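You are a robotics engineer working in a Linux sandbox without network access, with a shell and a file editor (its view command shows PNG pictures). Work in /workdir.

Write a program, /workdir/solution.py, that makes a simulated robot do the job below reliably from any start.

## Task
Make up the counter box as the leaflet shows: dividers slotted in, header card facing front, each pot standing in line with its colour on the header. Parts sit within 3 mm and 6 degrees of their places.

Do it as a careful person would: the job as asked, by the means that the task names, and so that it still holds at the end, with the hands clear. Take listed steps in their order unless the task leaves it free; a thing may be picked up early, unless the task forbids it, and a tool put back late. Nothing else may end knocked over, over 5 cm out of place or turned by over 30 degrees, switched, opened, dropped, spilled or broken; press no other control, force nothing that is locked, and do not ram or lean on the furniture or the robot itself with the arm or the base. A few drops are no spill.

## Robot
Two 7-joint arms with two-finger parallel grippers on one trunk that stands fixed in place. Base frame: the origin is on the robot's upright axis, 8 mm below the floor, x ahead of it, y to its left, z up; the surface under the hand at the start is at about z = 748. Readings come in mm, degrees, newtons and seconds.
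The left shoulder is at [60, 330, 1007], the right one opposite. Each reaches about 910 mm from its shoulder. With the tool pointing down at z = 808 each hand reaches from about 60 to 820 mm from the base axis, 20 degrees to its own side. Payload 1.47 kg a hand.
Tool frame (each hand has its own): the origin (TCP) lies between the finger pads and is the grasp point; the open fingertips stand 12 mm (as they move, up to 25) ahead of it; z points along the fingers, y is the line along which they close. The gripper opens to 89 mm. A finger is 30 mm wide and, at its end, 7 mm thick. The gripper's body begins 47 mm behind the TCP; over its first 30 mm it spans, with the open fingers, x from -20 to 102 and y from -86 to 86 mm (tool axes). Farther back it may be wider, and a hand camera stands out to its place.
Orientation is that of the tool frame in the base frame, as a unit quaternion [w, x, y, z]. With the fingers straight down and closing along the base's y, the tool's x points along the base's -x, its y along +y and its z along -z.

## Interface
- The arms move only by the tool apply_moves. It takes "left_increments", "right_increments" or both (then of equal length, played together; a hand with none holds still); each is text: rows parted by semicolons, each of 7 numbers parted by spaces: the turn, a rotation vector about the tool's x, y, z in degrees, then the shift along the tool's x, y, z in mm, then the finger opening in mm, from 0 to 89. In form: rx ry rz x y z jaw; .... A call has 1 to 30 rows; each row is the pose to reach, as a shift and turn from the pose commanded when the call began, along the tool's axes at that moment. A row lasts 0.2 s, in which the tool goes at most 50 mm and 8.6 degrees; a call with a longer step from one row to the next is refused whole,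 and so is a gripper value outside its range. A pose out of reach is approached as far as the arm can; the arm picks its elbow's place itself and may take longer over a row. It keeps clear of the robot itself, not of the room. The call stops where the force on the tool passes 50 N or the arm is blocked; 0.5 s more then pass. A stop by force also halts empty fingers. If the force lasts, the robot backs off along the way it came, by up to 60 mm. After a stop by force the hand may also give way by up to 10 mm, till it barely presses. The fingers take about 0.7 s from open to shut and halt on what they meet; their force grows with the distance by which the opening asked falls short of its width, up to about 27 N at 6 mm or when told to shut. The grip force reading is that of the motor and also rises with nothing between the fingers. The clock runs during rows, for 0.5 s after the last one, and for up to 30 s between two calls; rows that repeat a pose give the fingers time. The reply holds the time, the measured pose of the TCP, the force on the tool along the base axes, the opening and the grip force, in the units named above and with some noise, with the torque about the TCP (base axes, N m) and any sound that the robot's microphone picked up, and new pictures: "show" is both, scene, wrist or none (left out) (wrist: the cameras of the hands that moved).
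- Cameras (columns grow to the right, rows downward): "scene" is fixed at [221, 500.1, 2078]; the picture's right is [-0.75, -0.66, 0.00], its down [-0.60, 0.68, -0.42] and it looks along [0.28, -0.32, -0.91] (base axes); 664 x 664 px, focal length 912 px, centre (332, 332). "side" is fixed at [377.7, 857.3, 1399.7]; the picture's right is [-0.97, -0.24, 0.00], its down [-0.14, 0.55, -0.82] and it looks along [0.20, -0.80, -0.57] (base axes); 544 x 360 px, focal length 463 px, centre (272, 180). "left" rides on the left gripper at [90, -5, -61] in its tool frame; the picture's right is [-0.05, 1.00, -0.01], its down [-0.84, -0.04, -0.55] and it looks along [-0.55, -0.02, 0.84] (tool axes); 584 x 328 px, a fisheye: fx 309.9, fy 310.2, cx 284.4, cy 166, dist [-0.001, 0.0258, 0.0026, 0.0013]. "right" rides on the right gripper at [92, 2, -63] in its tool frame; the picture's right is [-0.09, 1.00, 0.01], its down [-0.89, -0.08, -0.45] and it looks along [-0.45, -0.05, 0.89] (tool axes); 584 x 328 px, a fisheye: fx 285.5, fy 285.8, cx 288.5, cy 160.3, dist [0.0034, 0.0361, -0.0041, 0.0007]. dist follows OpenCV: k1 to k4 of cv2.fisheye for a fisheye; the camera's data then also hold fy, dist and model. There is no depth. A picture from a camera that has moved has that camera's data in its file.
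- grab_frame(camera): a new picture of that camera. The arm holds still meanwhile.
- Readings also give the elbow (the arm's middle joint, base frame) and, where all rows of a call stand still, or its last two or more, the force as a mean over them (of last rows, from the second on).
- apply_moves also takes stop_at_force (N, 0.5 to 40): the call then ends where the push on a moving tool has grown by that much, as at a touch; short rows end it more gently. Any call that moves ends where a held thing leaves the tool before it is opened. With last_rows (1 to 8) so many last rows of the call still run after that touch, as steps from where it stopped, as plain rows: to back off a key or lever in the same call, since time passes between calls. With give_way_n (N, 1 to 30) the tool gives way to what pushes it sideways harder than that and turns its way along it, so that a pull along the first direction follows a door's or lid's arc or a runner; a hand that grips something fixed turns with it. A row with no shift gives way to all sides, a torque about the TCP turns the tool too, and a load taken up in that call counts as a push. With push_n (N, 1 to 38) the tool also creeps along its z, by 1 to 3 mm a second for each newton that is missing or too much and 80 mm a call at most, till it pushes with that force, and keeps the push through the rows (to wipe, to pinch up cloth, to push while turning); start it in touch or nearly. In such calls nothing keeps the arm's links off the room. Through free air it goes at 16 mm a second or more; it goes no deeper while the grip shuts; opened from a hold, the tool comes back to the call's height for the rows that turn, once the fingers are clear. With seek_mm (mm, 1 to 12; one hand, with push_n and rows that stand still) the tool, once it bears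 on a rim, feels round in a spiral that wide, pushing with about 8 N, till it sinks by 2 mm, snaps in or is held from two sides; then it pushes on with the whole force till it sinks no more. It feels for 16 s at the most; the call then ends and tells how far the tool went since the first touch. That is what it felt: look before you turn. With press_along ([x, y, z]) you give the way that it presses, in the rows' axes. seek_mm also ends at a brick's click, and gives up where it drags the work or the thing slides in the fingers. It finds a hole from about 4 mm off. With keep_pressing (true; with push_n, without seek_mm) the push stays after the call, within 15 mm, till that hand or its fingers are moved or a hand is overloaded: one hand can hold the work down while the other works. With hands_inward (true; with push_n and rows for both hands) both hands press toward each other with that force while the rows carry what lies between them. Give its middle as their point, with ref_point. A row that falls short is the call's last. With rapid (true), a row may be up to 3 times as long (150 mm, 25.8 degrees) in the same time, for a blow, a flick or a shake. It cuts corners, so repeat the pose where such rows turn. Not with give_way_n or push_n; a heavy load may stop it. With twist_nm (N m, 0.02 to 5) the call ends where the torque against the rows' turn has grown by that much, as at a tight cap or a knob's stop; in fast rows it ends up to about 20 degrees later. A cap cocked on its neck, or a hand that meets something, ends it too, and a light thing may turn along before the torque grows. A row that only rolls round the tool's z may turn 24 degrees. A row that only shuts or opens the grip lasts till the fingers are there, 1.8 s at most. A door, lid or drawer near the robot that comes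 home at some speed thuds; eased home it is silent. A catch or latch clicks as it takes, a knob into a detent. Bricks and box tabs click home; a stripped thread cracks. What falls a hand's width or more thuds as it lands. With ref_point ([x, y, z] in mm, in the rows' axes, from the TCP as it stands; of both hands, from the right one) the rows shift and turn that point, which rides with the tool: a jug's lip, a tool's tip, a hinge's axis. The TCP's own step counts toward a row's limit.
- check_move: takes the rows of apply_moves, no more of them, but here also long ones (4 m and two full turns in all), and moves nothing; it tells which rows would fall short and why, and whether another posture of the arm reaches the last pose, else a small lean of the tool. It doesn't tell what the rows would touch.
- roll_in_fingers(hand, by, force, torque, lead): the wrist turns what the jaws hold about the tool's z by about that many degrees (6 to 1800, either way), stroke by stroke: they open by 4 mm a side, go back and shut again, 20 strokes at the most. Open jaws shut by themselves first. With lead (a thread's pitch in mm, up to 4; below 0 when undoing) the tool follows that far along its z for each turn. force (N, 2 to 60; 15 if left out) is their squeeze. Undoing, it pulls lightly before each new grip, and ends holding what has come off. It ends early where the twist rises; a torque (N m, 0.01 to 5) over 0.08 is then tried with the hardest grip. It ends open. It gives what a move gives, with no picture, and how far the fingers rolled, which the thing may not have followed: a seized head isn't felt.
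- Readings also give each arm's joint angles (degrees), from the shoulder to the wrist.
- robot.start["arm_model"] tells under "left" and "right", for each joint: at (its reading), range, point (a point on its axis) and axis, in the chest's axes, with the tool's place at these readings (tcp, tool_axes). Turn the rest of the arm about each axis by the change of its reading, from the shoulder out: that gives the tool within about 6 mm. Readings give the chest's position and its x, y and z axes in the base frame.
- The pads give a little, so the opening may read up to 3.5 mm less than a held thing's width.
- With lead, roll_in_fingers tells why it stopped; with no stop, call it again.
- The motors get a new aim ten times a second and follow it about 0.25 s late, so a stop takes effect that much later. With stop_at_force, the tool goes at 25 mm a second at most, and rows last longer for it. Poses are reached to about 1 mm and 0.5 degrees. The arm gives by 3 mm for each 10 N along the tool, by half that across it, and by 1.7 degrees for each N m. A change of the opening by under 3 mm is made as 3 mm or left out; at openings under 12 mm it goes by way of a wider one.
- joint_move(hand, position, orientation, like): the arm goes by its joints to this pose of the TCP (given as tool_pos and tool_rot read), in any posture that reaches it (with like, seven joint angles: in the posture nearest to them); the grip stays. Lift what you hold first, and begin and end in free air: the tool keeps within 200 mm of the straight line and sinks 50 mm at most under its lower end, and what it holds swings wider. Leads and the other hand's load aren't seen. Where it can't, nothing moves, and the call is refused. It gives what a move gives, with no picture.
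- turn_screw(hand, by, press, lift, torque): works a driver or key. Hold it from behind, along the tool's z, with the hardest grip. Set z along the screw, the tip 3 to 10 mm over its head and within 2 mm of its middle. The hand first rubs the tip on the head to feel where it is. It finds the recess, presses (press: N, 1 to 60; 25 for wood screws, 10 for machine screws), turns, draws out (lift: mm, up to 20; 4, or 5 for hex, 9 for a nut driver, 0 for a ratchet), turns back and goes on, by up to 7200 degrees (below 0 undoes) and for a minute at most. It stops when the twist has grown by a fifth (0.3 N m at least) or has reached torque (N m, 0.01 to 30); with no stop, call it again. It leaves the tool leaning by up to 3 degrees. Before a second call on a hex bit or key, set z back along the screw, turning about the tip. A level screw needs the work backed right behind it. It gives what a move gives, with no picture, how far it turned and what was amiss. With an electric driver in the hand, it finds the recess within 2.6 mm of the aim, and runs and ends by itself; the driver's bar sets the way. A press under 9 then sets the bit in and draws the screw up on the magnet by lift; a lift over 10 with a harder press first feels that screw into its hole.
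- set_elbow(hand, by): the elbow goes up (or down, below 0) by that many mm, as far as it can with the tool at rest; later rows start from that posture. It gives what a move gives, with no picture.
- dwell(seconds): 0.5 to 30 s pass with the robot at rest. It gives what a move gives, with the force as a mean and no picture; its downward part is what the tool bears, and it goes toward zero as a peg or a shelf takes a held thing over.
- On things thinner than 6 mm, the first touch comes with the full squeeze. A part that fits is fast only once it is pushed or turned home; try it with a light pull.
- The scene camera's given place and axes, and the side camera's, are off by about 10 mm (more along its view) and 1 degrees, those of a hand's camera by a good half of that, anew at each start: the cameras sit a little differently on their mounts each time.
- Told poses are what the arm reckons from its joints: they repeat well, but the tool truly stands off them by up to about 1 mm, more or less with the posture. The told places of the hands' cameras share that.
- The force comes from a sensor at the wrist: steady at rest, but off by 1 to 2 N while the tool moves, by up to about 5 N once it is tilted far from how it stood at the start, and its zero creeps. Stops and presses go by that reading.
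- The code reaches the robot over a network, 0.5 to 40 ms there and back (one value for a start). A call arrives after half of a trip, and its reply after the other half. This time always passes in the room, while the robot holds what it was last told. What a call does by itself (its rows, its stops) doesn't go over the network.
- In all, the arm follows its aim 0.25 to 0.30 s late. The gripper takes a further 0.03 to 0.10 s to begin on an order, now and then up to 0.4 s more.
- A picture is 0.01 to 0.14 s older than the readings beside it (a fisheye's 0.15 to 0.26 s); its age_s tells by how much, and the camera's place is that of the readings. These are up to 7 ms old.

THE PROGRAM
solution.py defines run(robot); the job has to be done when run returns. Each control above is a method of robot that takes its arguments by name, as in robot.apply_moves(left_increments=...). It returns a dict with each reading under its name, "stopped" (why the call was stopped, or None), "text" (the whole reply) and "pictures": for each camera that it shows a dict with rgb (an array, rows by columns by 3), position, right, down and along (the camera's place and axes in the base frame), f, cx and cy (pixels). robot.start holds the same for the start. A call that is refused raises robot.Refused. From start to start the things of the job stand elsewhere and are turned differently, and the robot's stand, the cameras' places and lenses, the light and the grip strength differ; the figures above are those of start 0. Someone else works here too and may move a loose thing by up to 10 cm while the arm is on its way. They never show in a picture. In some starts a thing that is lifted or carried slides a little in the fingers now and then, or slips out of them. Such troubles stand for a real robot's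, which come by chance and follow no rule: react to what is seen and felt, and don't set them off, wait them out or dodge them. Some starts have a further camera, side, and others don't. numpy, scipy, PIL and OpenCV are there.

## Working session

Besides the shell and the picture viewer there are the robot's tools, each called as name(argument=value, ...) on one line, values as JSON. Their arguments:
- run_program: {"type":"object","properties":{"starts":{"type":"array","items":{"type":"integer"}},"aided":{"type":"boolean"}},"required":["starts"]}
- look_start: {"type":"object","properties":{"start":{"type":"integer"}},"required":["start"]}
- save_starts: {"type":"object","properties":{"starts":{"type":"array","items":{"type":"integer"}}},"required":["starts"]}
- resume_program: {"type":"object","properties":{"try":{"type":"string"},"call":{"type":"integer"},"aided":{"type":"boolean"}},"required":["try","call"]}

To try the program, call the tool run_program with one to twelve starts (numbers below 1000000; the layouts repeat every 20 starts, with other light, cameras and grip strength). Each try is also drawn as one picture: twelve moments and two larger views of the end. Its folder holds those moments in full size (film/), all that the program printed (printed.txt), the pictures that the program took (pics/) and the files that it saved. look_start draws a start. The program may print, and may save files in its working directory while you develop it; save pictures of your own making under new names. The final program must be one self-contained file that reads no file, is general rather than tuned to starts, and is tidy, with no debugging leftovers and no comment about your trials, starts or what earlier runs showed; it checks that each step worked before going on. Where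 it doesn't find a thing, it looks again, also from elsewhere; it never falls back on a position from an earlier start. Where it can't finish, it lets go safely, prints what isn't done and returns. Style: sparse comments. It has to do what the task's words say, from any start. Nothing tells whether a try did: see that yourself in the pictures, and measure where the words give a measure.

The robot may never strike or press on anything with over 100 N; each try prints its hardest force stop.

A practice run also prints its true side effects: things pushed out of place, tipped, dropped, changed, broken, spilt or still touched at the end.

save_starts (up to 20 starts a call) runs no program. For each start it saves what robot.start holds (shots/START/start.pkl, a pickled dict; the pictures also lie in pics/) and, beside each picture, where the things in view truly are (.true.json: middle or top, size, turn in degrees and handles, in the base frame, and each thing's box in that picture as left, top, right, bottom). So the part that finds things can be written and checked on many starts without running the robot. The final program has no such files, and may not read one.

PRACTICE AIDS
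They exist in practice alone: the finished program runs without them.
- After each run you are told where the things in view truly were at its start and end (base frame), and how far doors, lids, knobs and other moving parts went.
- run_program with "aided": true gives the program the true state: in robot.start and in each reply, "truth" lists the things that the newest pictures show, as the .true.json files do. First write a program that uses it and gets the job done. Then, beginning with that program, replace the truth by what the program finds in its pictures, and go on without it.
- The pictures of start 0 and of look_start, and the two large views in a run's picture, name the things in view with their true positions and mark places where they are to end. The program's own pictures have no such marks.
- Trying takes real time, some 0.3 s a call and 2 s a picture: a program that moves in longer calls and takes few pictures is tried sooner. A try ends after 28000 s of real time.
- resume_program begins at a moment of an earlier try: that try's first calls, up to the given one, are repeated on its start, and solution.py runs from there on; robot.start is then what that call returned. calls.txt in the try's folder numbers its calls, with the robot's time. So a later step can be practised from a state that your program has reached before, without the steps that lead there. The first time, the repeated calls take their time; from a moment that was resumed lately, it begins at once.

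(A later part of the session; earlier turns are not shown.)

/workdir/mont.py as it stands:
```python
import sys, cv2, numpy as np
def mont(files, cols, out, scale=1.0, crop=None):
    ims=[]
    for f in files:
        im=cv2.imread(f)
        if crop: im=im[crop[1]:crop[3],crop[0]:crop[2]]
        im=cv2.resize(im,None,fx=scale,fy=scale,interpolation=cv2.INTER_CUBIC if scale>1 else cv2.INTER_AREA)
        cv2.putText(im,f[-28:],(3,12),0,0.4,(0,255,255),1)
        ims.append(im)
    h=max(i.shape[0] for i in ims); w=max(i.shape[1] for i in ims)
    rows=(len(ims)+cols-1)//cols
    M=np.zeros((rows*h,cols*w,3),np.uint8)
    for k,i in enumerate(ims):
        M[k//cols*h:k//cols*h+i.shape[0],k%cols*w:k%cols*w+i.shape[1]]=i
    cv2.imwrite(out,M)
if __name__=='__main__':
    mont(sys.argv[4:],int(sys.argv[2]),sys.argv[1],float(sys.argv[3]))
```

View /workdir/tmp/a.png

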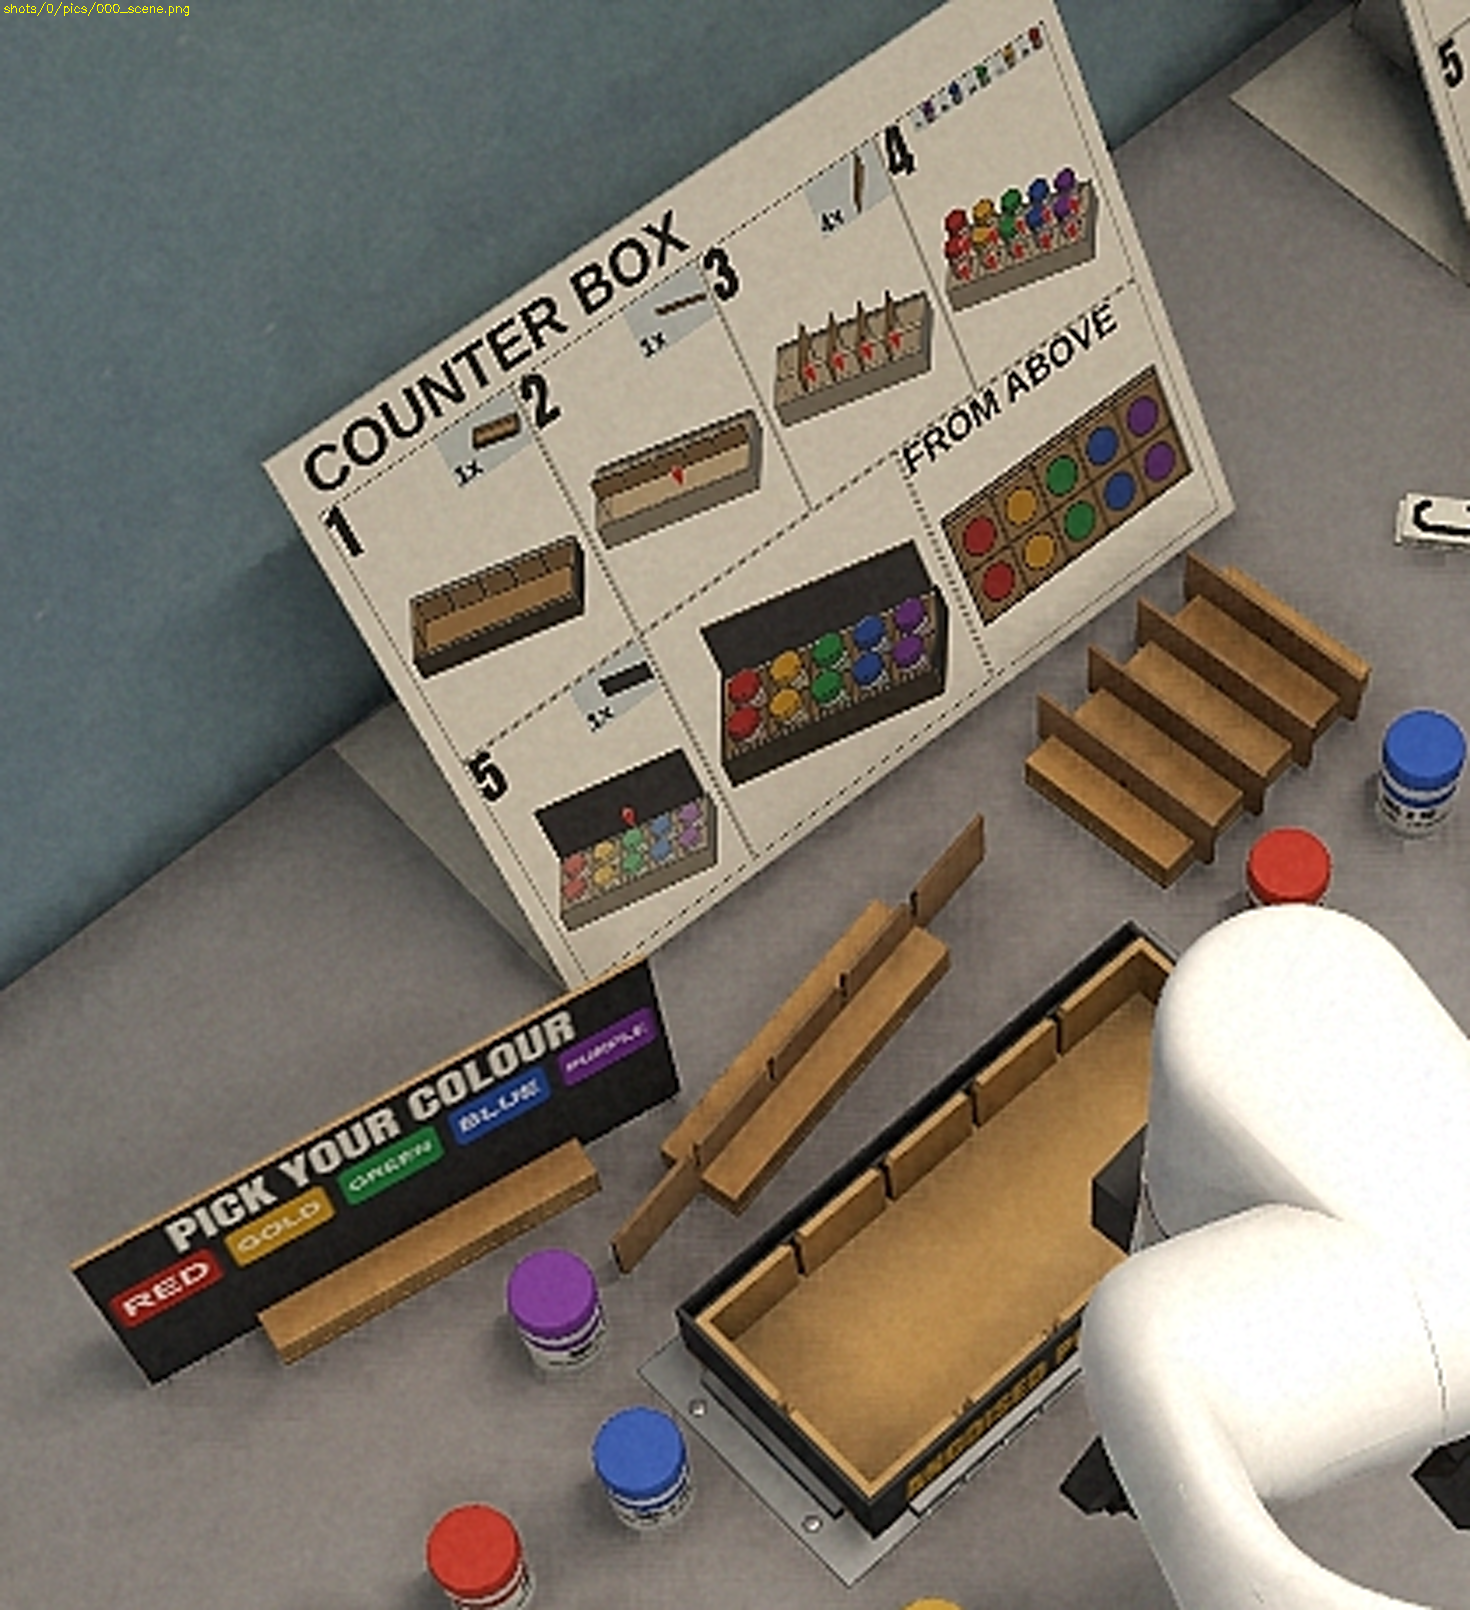

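View /workdir/tmp/s0.png

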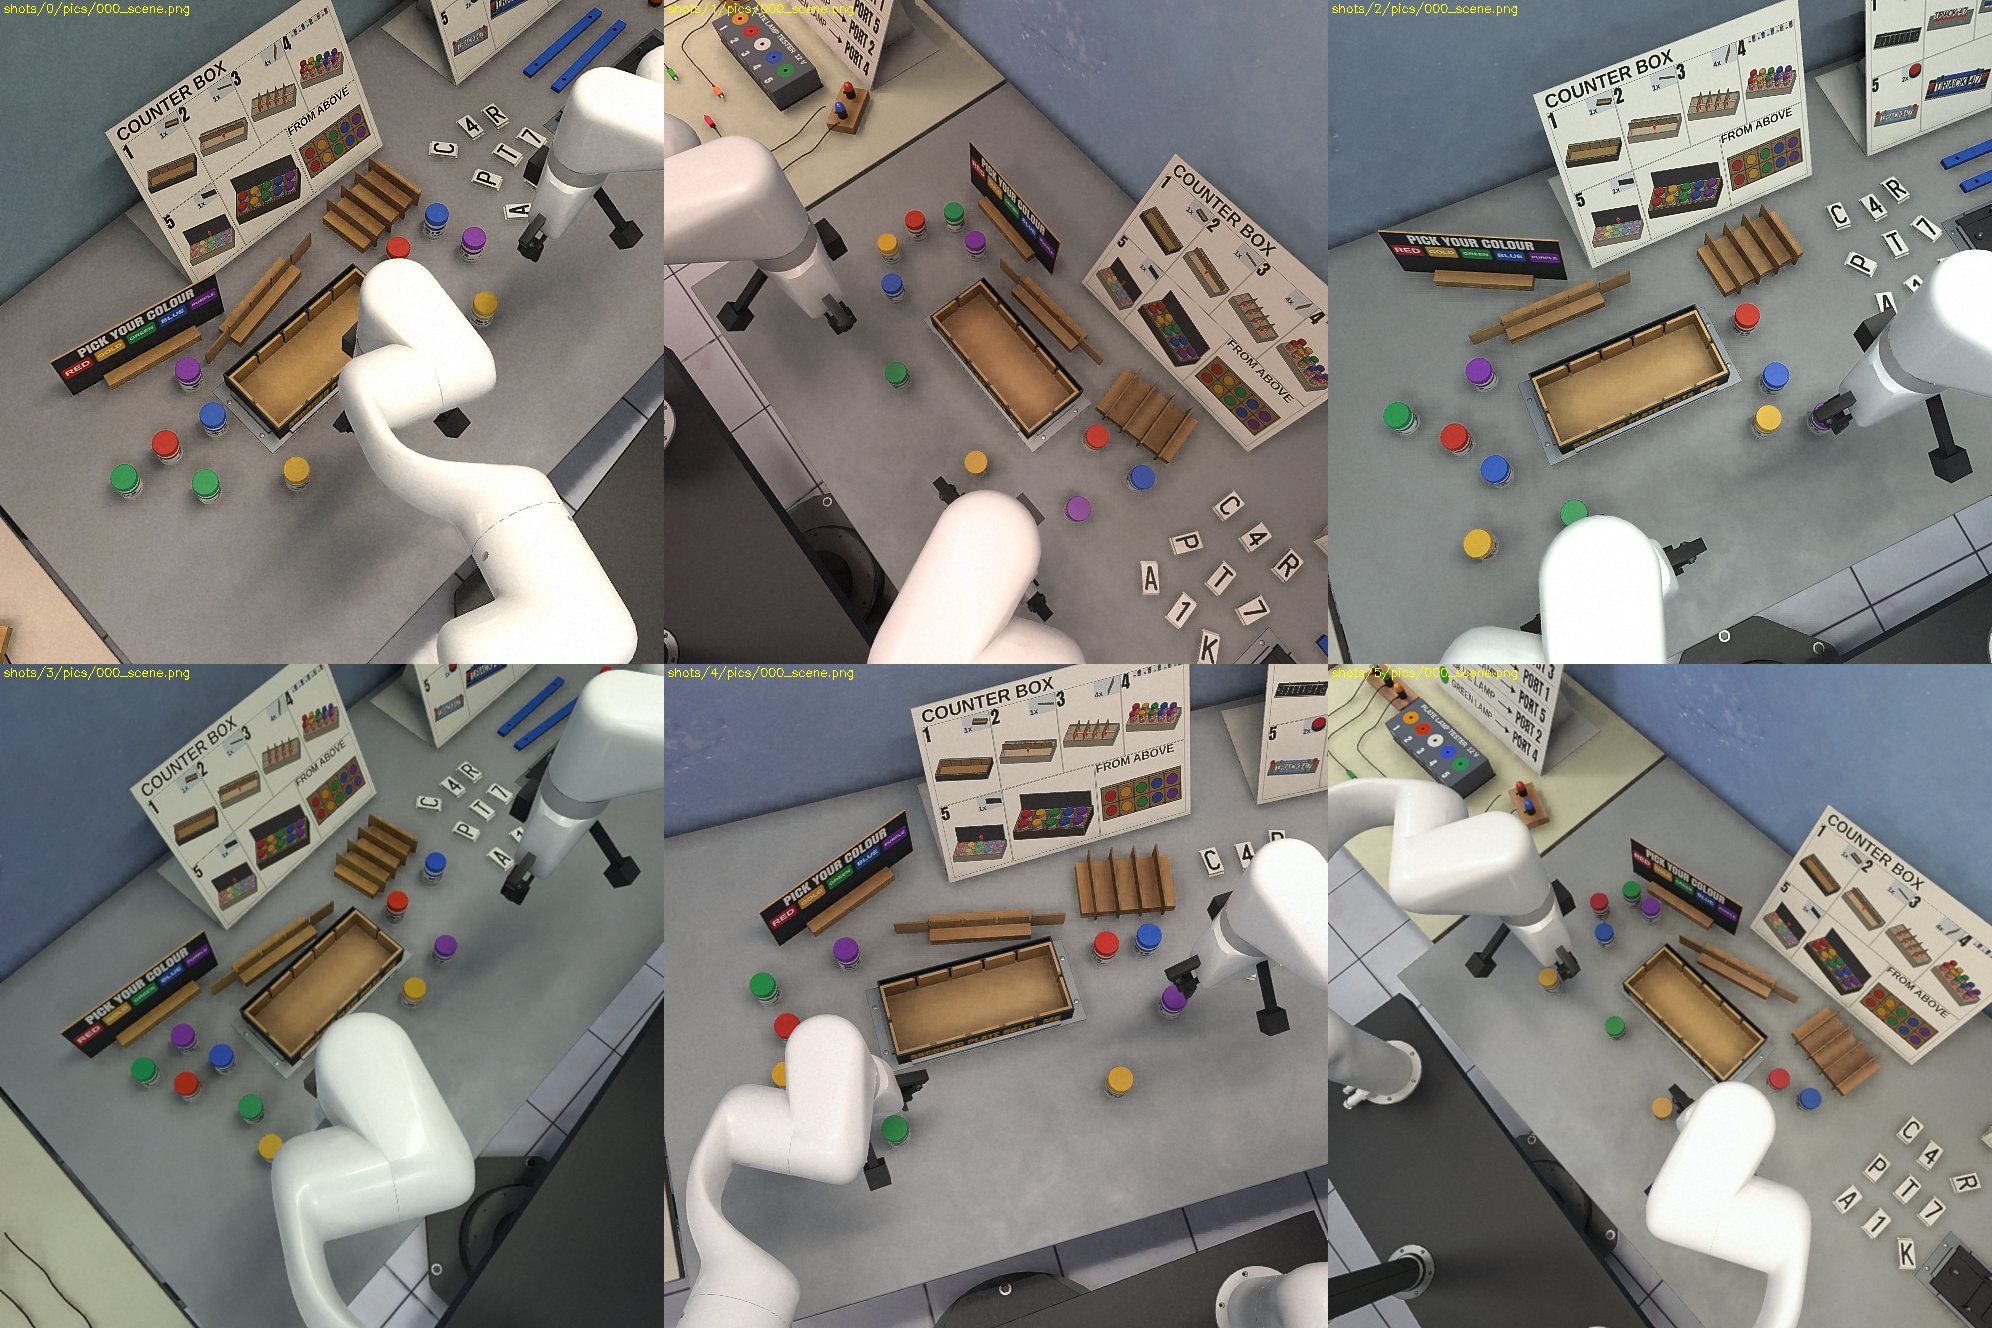

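View /workdir/tmp/s1.png

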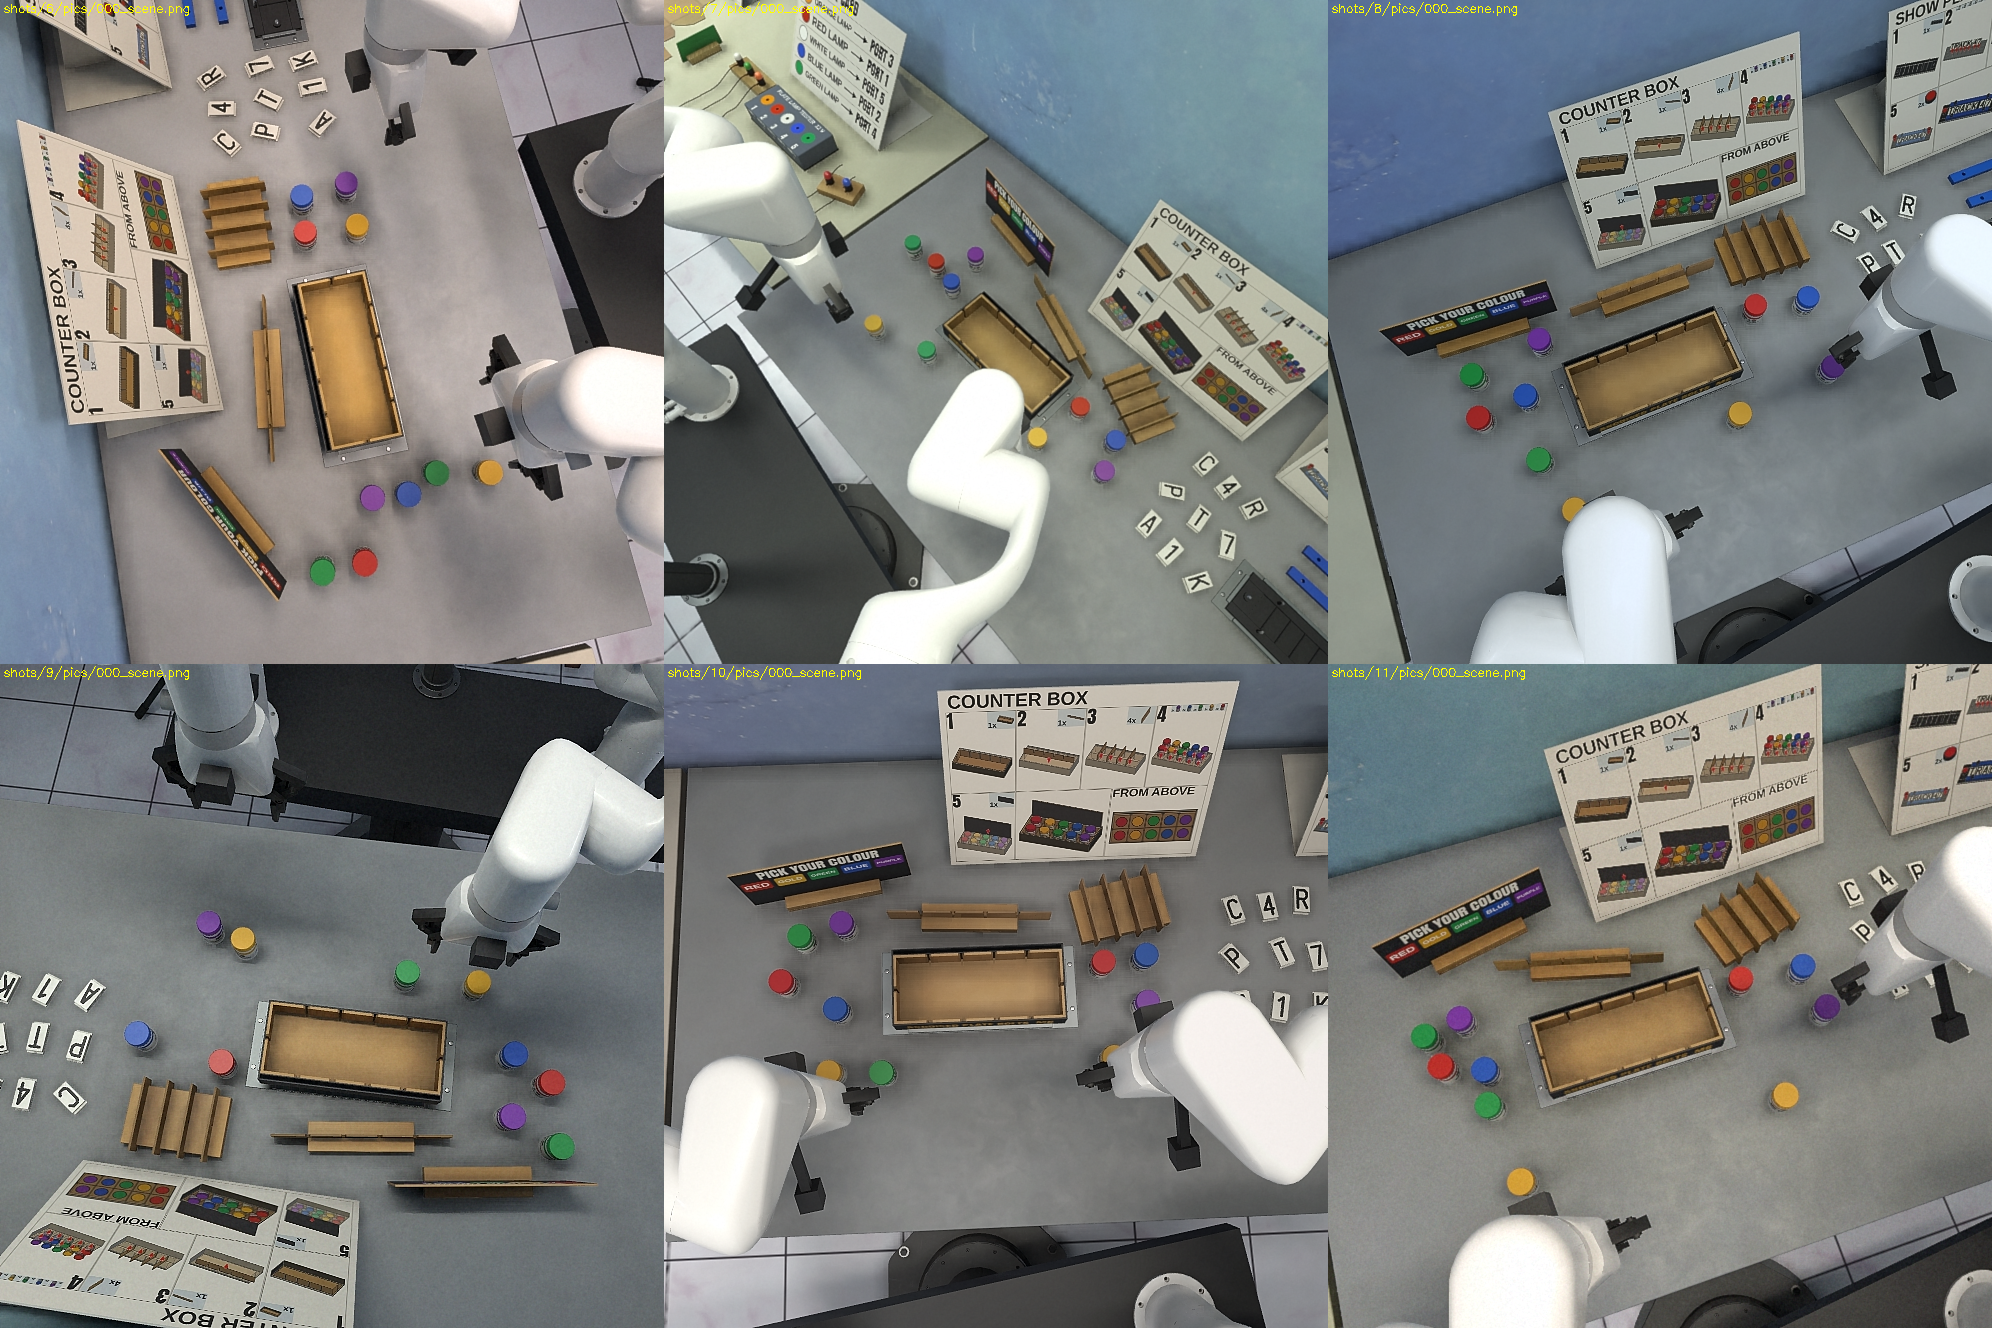

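View /workdir/tmp/s2.png

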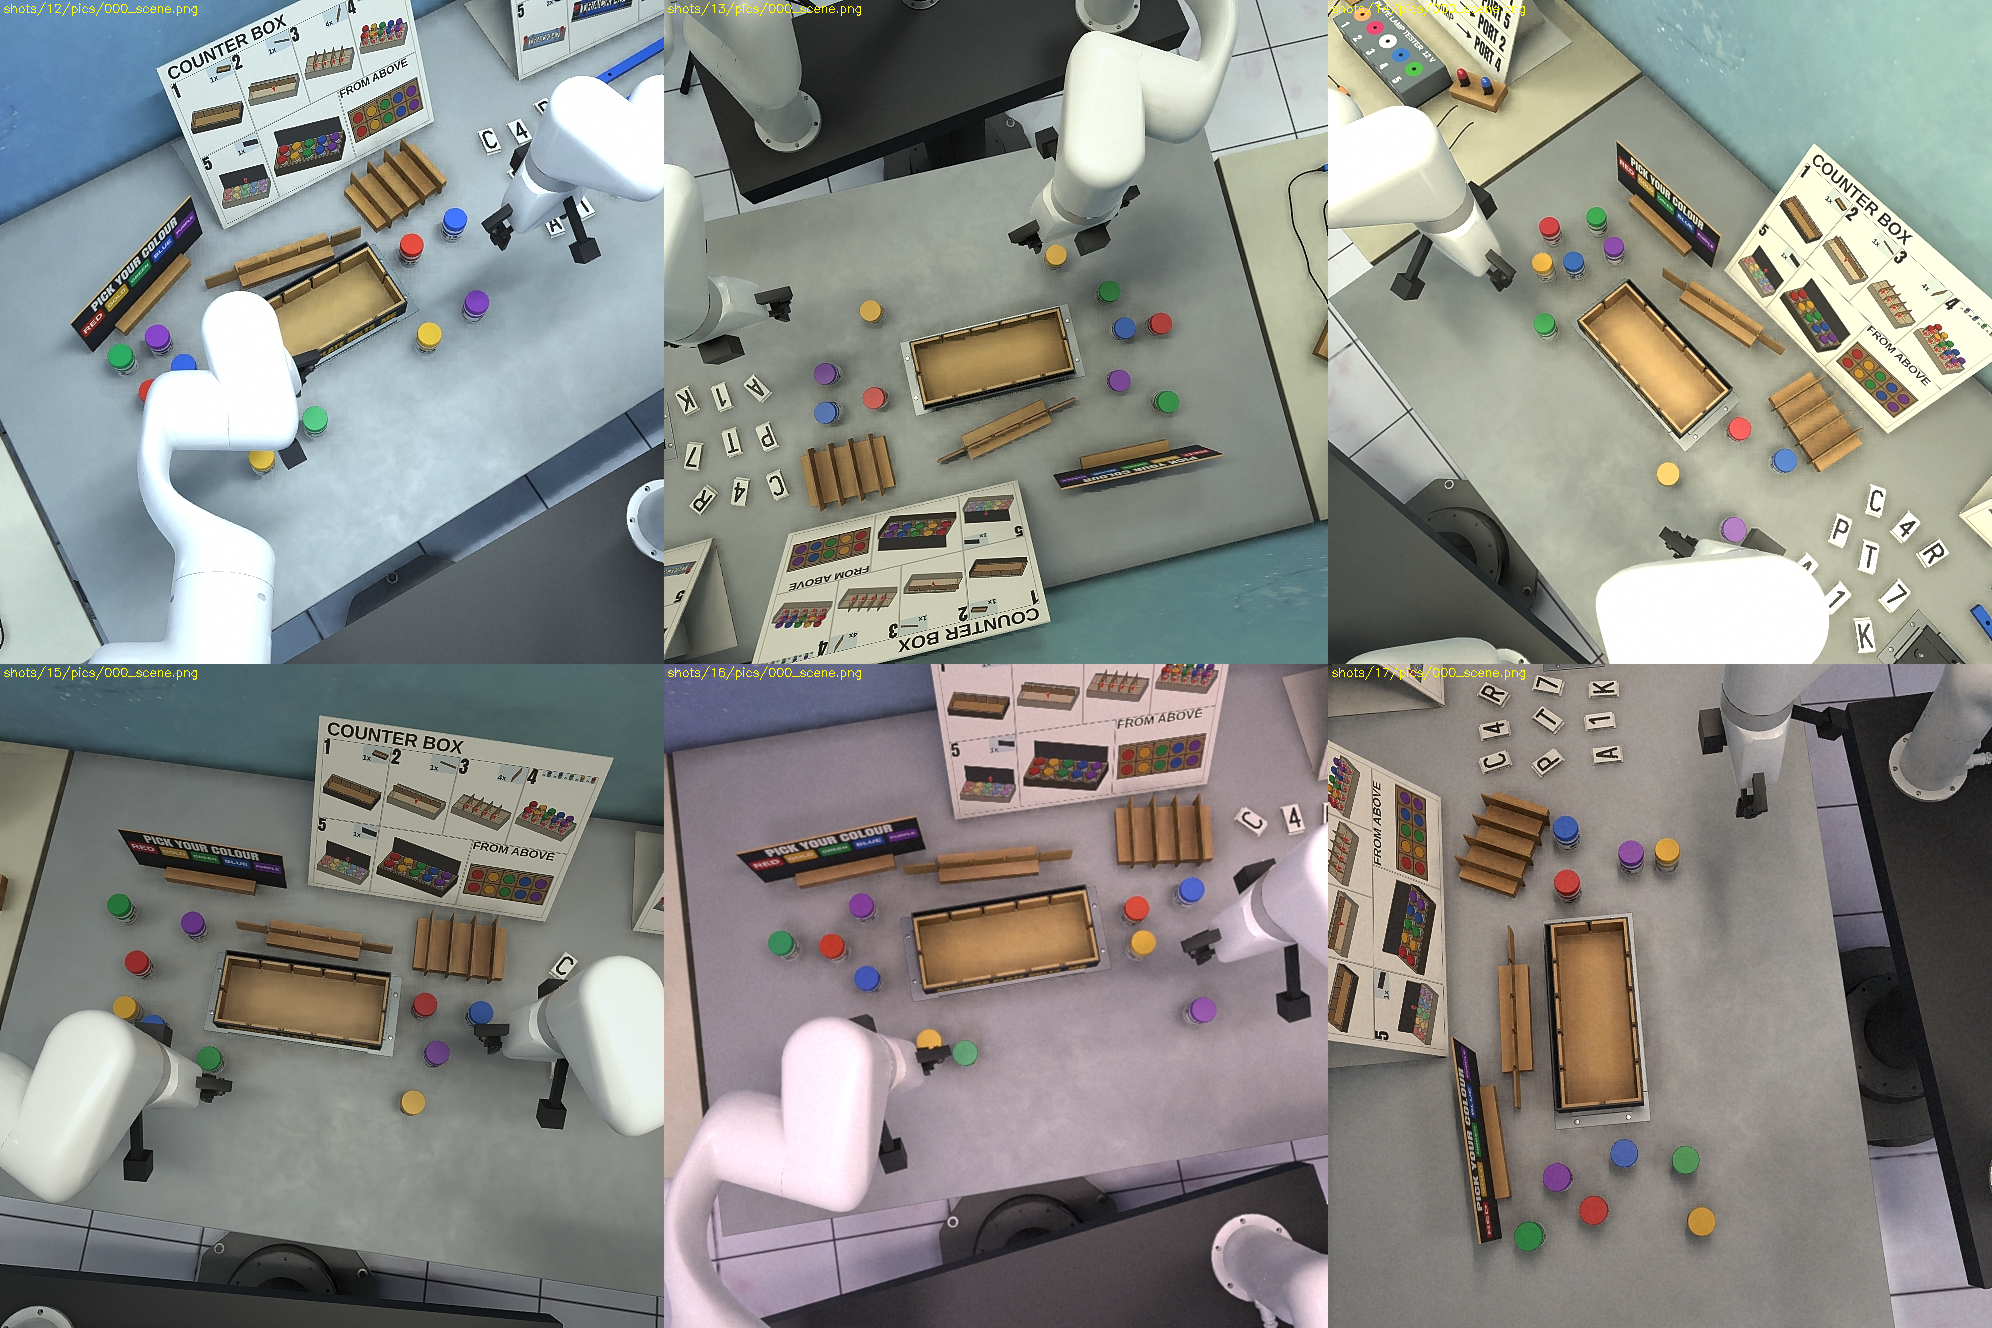

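```bash
cd /workdir; python3 -c "
import json,pickle,glob
for s in range(20):
    d=pickle.load(open(f'shots/{s}/start.pkl','rb'))
    T={}
    for f in glob.glob(f'shots/{s}/pics/*.true.json'):
        for t in json.load(open(f))['things']:
            T[(t['name'],tuple(t['centre']))]=t
    print('==',s,d['left_tool_pos'],d['left_tool_rot'],d['right_tool_pos'],list(d['pictures']), d['pictures']['scene']['position'], d['pictures']['scene']['rgb'].shape,d['pictures']['left']['rgb'].shape)
    o=''
    for k,t in sorted(T.items()):
        c=[int(x) for x in t['centre']]
        if 'pot' in t['name']: o+=f\"{t['name'][:3]}{c[:2]} \"
        else: o+=f\"{t['name'][:4]}{c} y{t['yaw']:.0f} t{t['tilt']} \"
    print(o, set(tuple(t['size']) for t in T.values()) if s<2 else '')
"
```

```text
== 0 [432.9, 164.0, 1047.3] [0.0, 0.0, 1.0, 0.0] [427.0, -178.4, 1020.7] ['scene', 'right', 'left', 'side'] [ 221.   500.1 2078. ] (664, 664, 3) (328, 584, 3)
blu[623, -215] blu[651, 275] gol[464, -139] gol[503, 254] gre[587, 354] gre[679, 426] head[815, 257, 817] y-106 t2 long[744, 78, 773] y95 t0 pur[550, -220] pur[731, 248] red[629, -125] red[672, 351] shor[727, -232, 773] y180 t0 shor[727, -196, 773] y-180 t0 shor[727, -160, 773] y-180 t0 shor[727, -124, 773] y-180 t0  {(38.0, 38.0, 58.0), (110.0, 3.0, 38.0), (268.0, 3.0, 125.0), (269.0, 3.0, 38.0)}
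== 1 [437.1, 152.5, 1054.8] [0.0, 0.0, 1.0, 0.0] [404.7, -224.0, 1059.9] ['scene', 'right', 'left', 'side'] [ 402.5 -230.3 1763.8] (664, 664, 3) (328, 584, 3)
blu[558, 238] blu[654, -304] gol[466, -109] gol[603, 310] gre[460, 97] gre[741, 281] head[822, 204, 808] y-94 t2 long[748, 15, 764] y91 t0 pur[542, -271] pur[731, 205] red[645, -209] red[673, 315] shor[736, -184, 764] y-170 t0 shor[742, -219, 764] y-170 t0 shor[748, -255, 764] y-170 t0 shor[755, -290, 764] y-170 t0  {(38.0, 38.0, 58.0), (110.0, 3.0, 38.0), (268.0, 3.0, 125.0), (269.0, 3.0, 38.0)}
== 2 [366.0, 139.4, 1081.5] [0.0, -0.001, 1.0, 0.0] [424.8, -182.7, 1073.8] ['scene', 'right', 'left', 'side'] [ 340.3  115.5 1793.1] (664, 664, 3) (328, 584, 3)
blu[552, -187] blu[598, 240] gol[499, -145] gol[513, 296] gre[494, 163] gre[731, 341] head[916, 147, 816] y-118 t2 long[806, 73, 772] y89 t0 pur[467, -224] pur[745, 211] red[655, -193] red[666, 276] shor[762, -208, 772] y-176 t0 shor[764, -244, 772] y-176 t0 shor[767, -280, 772] y-176 t0 shor[770, -316, 772] y-176 t0  
== 3 [420.0, 195.0, 1059.0] [0.001, -0.001, 1.0, 0.0] [450.4, -215.3, 1069.8] ['scene', 'right', 'left', 'side'] [ 352.3  314.  1777.8] (664, 664, 3) (328, 584, 3)
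blu[633, -315] blu[678, 202] gol[511, -91] gol[520, 258] gre[586, 233] gre[758, 299] head[839, 210, 813] y-99 t2 long[754, -6, 770] y79 t0 pur[518, -190] pur[750, 218] red[636, -206] red[689, 271] shor[735, -224, 770] y-175 t0 shor[737, -259, 770] y-175 t0 shor[740, -295, 770] y-175 t0 shor[743, -331, 770] y-175 t0  
== 4 [453.8, 93.2, 1001.0] [0.001, -0.001, 1.0, -0.001] [463.9, -370.6, 1044.8] ['scene', 'right', 'left', 'side'] [ 204.    11.8 2082.9] (664, 664, 3) (328, 584, 3)
blu[578, 120] blu[622, -385] gol[425, -259] gol[592, 200] gre[464, 73] gre[738, 197] head[860, 37, 806] y-70 t2 long[737, -149, 762] y75 t0 pur[516, -384] pur[752, 62] red[631, -318] red[663, 178] shor[715, -445, 762] y166 t0 shor[724, -410, 762] y166 t0 shor[733, -375, 762] y166 t0 shor[742, -341, 762] y166 t0  
== 5 [425.6, 181.5, 1062.8] [0.0, 0.0, 1.0, 0.0] [424.1, -185.0, 1041.4] ['scene', 'right', 'left', 'side'] [ 344.6 -177.3 1815.3] (664, 664, 3) (328, 584, 3)
blu[558, 265] blu[635, -242] gol[413, 260] gol[419, -79] gre[451, 98] gre[662, 303] head[742, 229, 815] y-77 t2 long[717, 37, 772] y109 t0 pur[520, -200] pur[667, 247] red[594, 327] red[618, -179] shor[744, -263, 772] y175 t0 shor[747, -228, 772] y175 t0 shor[750, -192, 772] y175 t0 shor[753, -156, 772] y175 t0  
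== 6 [463.0, -3.1, 1085.5] [0.0, 0.0, 1.0, 0.0] [457.1, -449.2, 1006.8] ['scene', 'right', 'left', 'side'] [ 676.4  -24.9 1812.9] (664, 664, 3) (328, 584, 3)
blu[568, 67] blu[587, -444] gol[438, 72] gol[514, -368] gre[516, 49] gre[726, 136] head[842, 19, 812] y-66 t2 long[725, -172, 769] y77 t0 pur[509, -444] pur[622, 56] red[600, -381] red[662, 142] shor[694, -499, 769] y172 t0 shor[699, -463, 769] y172 t0 shor[703, -427, 769] y172 t0 shor[708, -392, 769] y172 t0  
== 7 [362.7, 147.9, 1101.5] [0.0, 0.0, 1.0, 0.0] [419.0, -196.7, 1015.5] ['scene', 'right', 'left', 'side'] [ 321.3 -333.7 1804.4] (664, 664, 3) (328, 584, 3)
blu[615, 208] blu[657, -281] gol[421, 226] gol[540, -183] gre[476, 105] gre[606, 349] head[827, 233, 810] y-94 t2 long[749, -18, 767] y76 t0 pur[600, -311] pur[702, 232] red[620, 273] red[648, -188] shor[746, -302, 767] y163 t0 shor[756, -267, 767] y163 t0 shor[767, -233, 767] y163 t0 shor[777, -198, 767] y163 t0  
== 8 [370.0, 128.7, 1082.0] [0.0, 0.0, 1.0, 0.0] [460.8, -276.5, 1022.4] ['scene', 'right', 'left', 'side'] [ 344.5  112.  1858.7] (664, 664, 3) (328, 584, 3)
blu[606, -322] blu[670, 177] gol[470, 182] gol[484, -118] gre[565, 200] gre[742, 240] head[823, 199, 815] y-99 t2 long[762, -84, 771] y84 t0 pur[482, -295] pur[747, 118] red[635, -235] red[671, 258] shor[726, -365, 771] y171 t0 shor[731, -329, 771] y171 t0 shor[736, -294, 771] y-8 t0 shor[742, -258, 771] y171 t0  
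== 9 [506.1, 91.8, 998.9] [0.0, 0.0, 1.0, 0.0] [406.1, -222.2, 1085.1] ['scene', 'right', 'left', 'side'] [ 822.7  -26.3 1791.7] (664, 664, 3) (328, 584, 3)
blu[589, 206] blu[660, -359] gol[483, -234] gol[488, 138] gre[491, 28] gre[713, 287] head[784, 182, 816] y-80 t2 long[748, 0, 772] y100 t0 pur[466, -293] pur[682, 213] red[622, 265] red[679, -225] shor[771, -226, 772] y-179 t0 shor[772, -262, 772] y-178 t0 shor[773, -298, 772] y-178 t0 shor[775, -334, 772] y-178 t0  
== 10 [454.7, 86.3, 1041.1] [-0.001, -0.002, 1.0, 0.0] [422.0, -295.1, 1085.0] ['scene', 'right', 'left', 'side'] [ 382.2 -111.7 1848.5] (664, 664, 3) (328, 584, 3)
blu[609, -411] blu[623, 90] gol[460, -322] gol[527, 116] gre[510, 36] gre[752, 127] head[838, 69, 816] y-90 t2 long[739, -147, 773] y78 t0 pur[535, -394] pur[760, 58] red[612, -341] red[684, 167] shor[703, -343, 773] y-178 t0 shor[704, -379, 773] y-178 t0 shor[705, -415, 773] y-178 t0 shor[706, -451, 773] y-178 t0  
== 11 [365.3, 142.1, 1088.4] [0.0, 0.0, 1.0, 0.0] [512.0, -309.1, 1021.8] ['scene', 'right', 'left', 'side'] [ 360.3   55.3 1824.7] (664, 664, 3) (328, 584, 3)
blu[620, -310] blu[656, 200] gol[448, -195] gol[484, 203] gre[605, 211] gre[740, 266] head[880, 147, 805] y-84 t2 long[772, 7, 762] y70 t0 pur[546, -315] pur[746, 209] red[638, -212] red[686, 257] shor[727, -222, 762] y-169 t0 shor[734, -257, 762] y-169 t0 shor[741, -293, 762] y-169 t0 shor[748, -328, 762] y-169 t0  
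== 12 [439.4, 145.5, 1039.5] [0.0, 0.0, 1.0, 0.0] [490.4, -290.5, 1027.2] ['scene', 'right', 'left', 'side'] [ 139.6  218.3 2118.5] (664, 664, 3) (328, 584, 3)
blu[613, 202] blu[627, -295] gol[430, 163] gol[476, -154] gre[443, 66] gre[674, 280] head[775, 196, 814] y-67 t2 long[712, -23, 771] y82 t0 pur[486, -248] pur[675, 217] red[599, 262] red[621, -209] shor[735, -200, 771] y-172 t0 shor[740, -235, 771] y-172 t0 shor[745, -271, 771] y-172 t0 shor[750, -307, 771] y-172 t0  
== 13 [513.1, 24.2, 1050.5] [0.0, 0.0, 1.0, -0.001] [483.3, -416.9, 1072.6] ['scene', 'right', 'left', 'side'] [ 688.8 -146.  1843.1] (664, 664, 3) (328, 584, 3)
blu[611, -436] blu[662, 108] gol[472, -301] gol[497, 42] gre[592, 107] gre[810, 129] head[887, 28, 809] y-100 t2 long[754, -152, 765] y93 t0 pur[547, -414] pur[745, 64] red[618, -349] red[678, 170] shor[714, -498, 765] y173 t0 shor[718, -462, 765] y173 t0 shor[723, -426, 765] y173 t0 shor[727, -391, 765] y173 t0  
== 14 [534.0, 33.6, 1032.3] [0.0, 0.0, 1.0, -0.001] [397.4, -469.9, 1084.3] ['scene', 'right', 'left', 'side'] [ 392.5 -368.8 1769.1] (664, 664, 3) (328, 584, 3)
blu[611, -492] blu[682, 18] gol[477, -348] gol[646, 61] gre[557, -17] gre[781, 42] head[871, -54, 814] y-100 t2 long[776, -254, 770] y91 t0 pur[470, -484] pur[751, -23] red[609, -401] red[711, 99] shor[688, -551, 770] y158 t0 shor[702, -518, 770] y158 t0 shor[715, -484, 770] y158 t0 shor[729, -451, 770] y158 t0  
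== 15 [449.0, 112.5, 1027.1] [0.001, -0.001, 1.0, -0.001] [541.8, -331.8, 999.7] ['scene', 'right', 'left', 'side'] [ 395.2  -82.2 1803.3] (664, 664, 3) (328, 584, 3)
blu[558, 211] blu[625, -312] gol[473, -211] gol[585, 260] gre[514, 115] gre[759, 299] head[845, 159, 812] y-95 t2 long[739, -31, 769] y85 t0 pur[554, -245] pur[738, 171] red[631, -222] red[662, 254] shor[740, -334, 769] y177 t0 shor[742, -298, 769] y177 t0 shor[744, -262, 769] y177 t0 shor[746, -227, 769] y177 t0  
== 16 [453.9, 92.6, 1009.4] [0.001, 0.0, 1.0, 0.0] [488.7, -348.8, 1040.1] ['scene', 'right', 'left', 'side'] [ 395.4  -41.4 1833.9] (664, 664, 3) (328, 584, 3)
blu[614, -402] blu[618, 115] gol[499, 49] gol[555, -305] gre[468, 1] gre[708, 229] head[821, 109, 809] y-94 t2 long[754, -114, 766] y80 t0 pur[432, -360] pur[732, 95] red[610, -312] red[682, 155] shor[711, -453, 766] y166 t0 shor[719, -418, 766] y166 t0 shor[728, -383, 766] y166 t0 shor[737, -349, 766] y166 t0  
== 17 [456.0, 660.5, 1091.3] [0.0, -0.001, 1.0, 0.0] [417.1, -200.1, 1050.1] ['scene', 'right', 'left', 'side'] [ 580.5  264.2 1939.4] (664, 664, 3) (328, 584, 3)
blu[628, 207] blu[648, -286] gol[501, -227] gol[538, 313] gre[546, 229] gre[771, 297] head[824, 161, 808] y-88 t2 long[761, -14, 764] y86 t0 pur[556, -231] pur[724, 226] red[657, -199] red[680, 276] shor[722, -342, 764] y152 t0 shor[739, -310, 764] y152 t0 shor[756, -278, 764] y152 t0 shor[773, -246, 764] y152 t0  
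== 18 [383.8, 566.0, 1079.8] [0.0, 0.0, 1.0, 0.0] [439.3, -271.4, 1082.4] ['scene', 'right', 'left', 'side'] [ 217.3  -24.4 1867.4] (664, 664, 3) (328, 584, 3)
blu[630, -327] blu[666, 199] gol[501, -144] gol[523, 144] gre[589, 209] gre[767, 270] head[843, 102, 813] y-70 t2 long[759, -47, 770] y82 t0 pur[446, -247] pur[752, 169] red[662, -222] red[679, 294] shor[757, -359, 770] y179 t0 shor[758, -323, 770] y179 t0 shor[759, -287, 770] y179 t0 shor[759, -251, 770] y179 t0  
== 19 [403.5, 226.2, 1045.6] [0.0, 0.0, 1.0, 0.0] [381.0, -569.5, 1081.9] ['scene', 'right', 'left', 'side'] [ 106.8 -234.5 2239.9] (664, 664, 3) (328, 584, 3)
blu[516, 308] blu[646, -182] gol[433, 311] gol[493, -104] gre[447, 217] gre[687, 408] head[768, 374, 818] y-90 t2 long[744, 124, 774] y108 t0 pur[589, -118] pur[687, 339] red[595, 381] red[653, -84] shor[745, -77, 774] y-175 t0 shor[748, -113, 774] y-175 t0 shor[751, -149, 774] y5 t0 shor[755, -185, 774] y-175 t0  
```

```bash
cd /workdir; python3 -c "
from mont import *
mont(['shots/0/pics/000_left.png','shots/0/pics/000_right.png','shots/13/pics/000_left.png','shots/13/pics/000_right.png','shots/2/pics/000_side.png','shots/13/pics/000_side.png'],2,'tmp/a.png',1.7)
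"
python3 -c "
import pickle,numpy as np
np.set_printoptions(precision=3,suppress=True,linewidth=200)
from scipy.spatial.transform import Rotation as Ro
for s in range(20):
    d=pickle.load(open(f'shots/{s}/start.pkl','rb'))
    o=''
    for h in ['left','right']:
        p=d['pictures'][h]; q=d[h+'_tool_rot']; R=Ro.from_quat(q[1:]+q[:1]).as_matrix()
        o+=f\"{R.T@(p['position']-d[h+'_tool_pos'])} {R.T@p['along']} f{p['f']} | \"
    print(s,o,d['pictures']['scene']['f'], 'dist' in d['pictures']['scene'],d['left_joint angles'])
"
```

```text
0 [ 89.6  -6.6 -60.5] [-0.546 -0.021  0.838] f309.9 | [ 90.228   0.593 -63.121] [-0.446 -0.051  0.894] f285.5 |  912.2 False [39.8, -14.3, -14.0, 118.2, -3.5, 75.7, -152.9]
1 [ 84.8  -0.3 -59.7] [-0.546  0.068  0.835] f298.9 | [ 84.3    -6.823 -61.386] [-0.564  0.007  0.826] f303.5 |  572.1 False [49.6, -13.2, -21.7, 115.3, -5.0, 77.0, -150.4]
2 [ 88.613  -6.623 -61.8  ] [-0.442  0.062  0.895] f292.2 | [ 85.2   4.9 -58.8] [-0.54   0.025  0.841] f291.2 |  708.7 False [44.3, -23.2, -9.8, 120.5, -3.9, 82.5, -144.2]
3 [ 86.186  -5.328 -62.572] [-0.527  0.06   0.848] f298.7 | [ 84.4     0.269 -58.7  ] [-0.443  0.054  0.895] f311.2 |  629.8 False [72.0, -26.2, -41.3, 119.9, -17.2, 80.8, -143.4]
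4 [ 85.375   1.849 -60.975] [-0.45   0.023  0.893] f302.6 | [ 87.486  -5.314 -57.265] [-0.574 -0.014  0.819] f305.7 |  912.2 False [24.4, -3.2, 6.4, 114.9, 0.4, 68.1, -149.2]
5 [ 84.9   2.2 -58.9] [-0.519  0.026  0.854] f300.2 | [ 83.9    -0.132 -56.9  ] [-0.542 -0.033  0.84 ] f308.4 |  552.2 False [73.0, -23.2, -41.7, 117.5, -15.4, 80.7, -143.8]
6 [ 90.5  -5.6 -58.9] [-0.522 -0.029  0.852] f302.2 | [ 87.333   4.225 -61.925] [-0.491  0.018  0.871] f302.3 |  649.4 False [28.0, 9.4, 13.0, 86.3, -2.1, 84.6, -139.0]
7 [ 89.3  -2.1 -58.9] [-0.579  0.063  0.813] f286.5 | [ 84.7  -6.3 -59.7] [-0.504 -0.064  0.862] f315.6 |  526.2 False [58.8, -25.9, -21.0, 117.8, -9.0, 86.6, -139.7]
8 [ 88.9  -6.1 -54. ] [-0.495  0.001  0.869] f298.8 | [ 84.21    5.032 -61.2  ] [-0.497 -0.054  0.866] f297.5 |  661.7 False [43.9, -21.4, -8.8, 119.0, -3.2, 82.2, -143.9]
9 [ 94.5  -3.4 -60.3] [-0.453  0.046  0.89 ] f302.7 | [ 93.1   1.  -62.3] [-0.567 -0.004  0.824] f297.2 |  679.2 False [9.9, 6.1, 19.1, 104.7, -2.1, 69.5, -150.3]
10 [ 87.535  -2.85  -61.225] [-0.517 -0.03   0.856] f306.8 | [ 90.5  -6.4 -59.9] [-0.536 -0.016  0.844] f326.2 |  688.9 False [31.4, -2.9, 0.3, 108.0, 0.0, 75.0, -148.2]
11 [ 91.3   2.3 -61.7] [-0.452 -0.016  0.892] f295.6 | [ 87.904   1.896 -57.108] [-0.532 -0.049  0.846] f317.1 |  688.2 False [44.5, -23.6, -10.1, 119.6, -4.1, 83.6, -144.3]
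12 [ 90.5  -0.4 -61.1] [-0.551  0.015  0.834] f300.2 | [ 87.3  -0.6 -62.3] [-0.588 -0.057  0.807] f312.6 |  898.0 False [48.3, -12.0, -20.2, 116.8, -4.3, 74.4, -150.4]
13 [ 88.5    -7.315 -57.485] [-0.547  0.007  0.837] f292.3 | [ 86.6  -5.8 -61. ] [-0.54   0.038  0.841] f306.7 |  592.9 False [7.8, 15.5, 31.3, 86.2, -8.0, 80.5, -140.6]
14 [ 90.1    -6.223 -61.488] [-0.56  -0.011  0.828] f321.7 | [ 88.584   4.095 -59.825] [-0.579  0.033  0.815] f324.9 |  581.4 False [6.1, 18.4, 31.6, 85.7, -9.7, 78.7, -141.6]
15 [ 93.168   3.16  -63.093] [-0.467 -0.018  0.884] f289.0 | [ 86.485  -2.2   -57.673] [-0.534  0.001  0.846] f297.8 |  648.5 False [35.3, -6.5, -5.8, 114.1, -0.6, 72.2, -150.2]
16 [ 82.087  -4.5   -56.364] [-0.572 -0.015  0.82 ] f298.5 | [ 88.6     4.276 -62.109] [-0.446 -0.034  0.894] f296.7 |  695.8 False [30.7, -3.3, 0.4, 113.6, 0.0, 69.6, -148.9]
17 [ 87.004  -1.926 -60.4  ] [-0.463 -0.036  0.886] f314.3 | [ 88.499   0.336 -59.   ] [-0.447  0.027  0.894] f301.8 |  820.9 False [-14.2, 8.8, -28.6, 87.0, 4.2, 85.2, 137.2]
18 [ 92.7  -4.  -57.8] [-0.444 -0.002  0.896] f291.1 | [ 81.918   0.282 -58.737] [-0.562  0.017  0.827] f290.8 |  817.3 False [-41.5, -15.2, 4.6, 114.1, 1.2, 81.0, 142.8]
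19 [ 87.8  -3.6 -56.5] [-0.511 -0.066  0.857] f303.0 | [ 92.3  -2.9 -60.8] [-0.523  0.026  0.852] f288.3 |  912.2 False [69.8, -33.3, -40.9, 125.9, -21.4, 81.2, -142.7]
```

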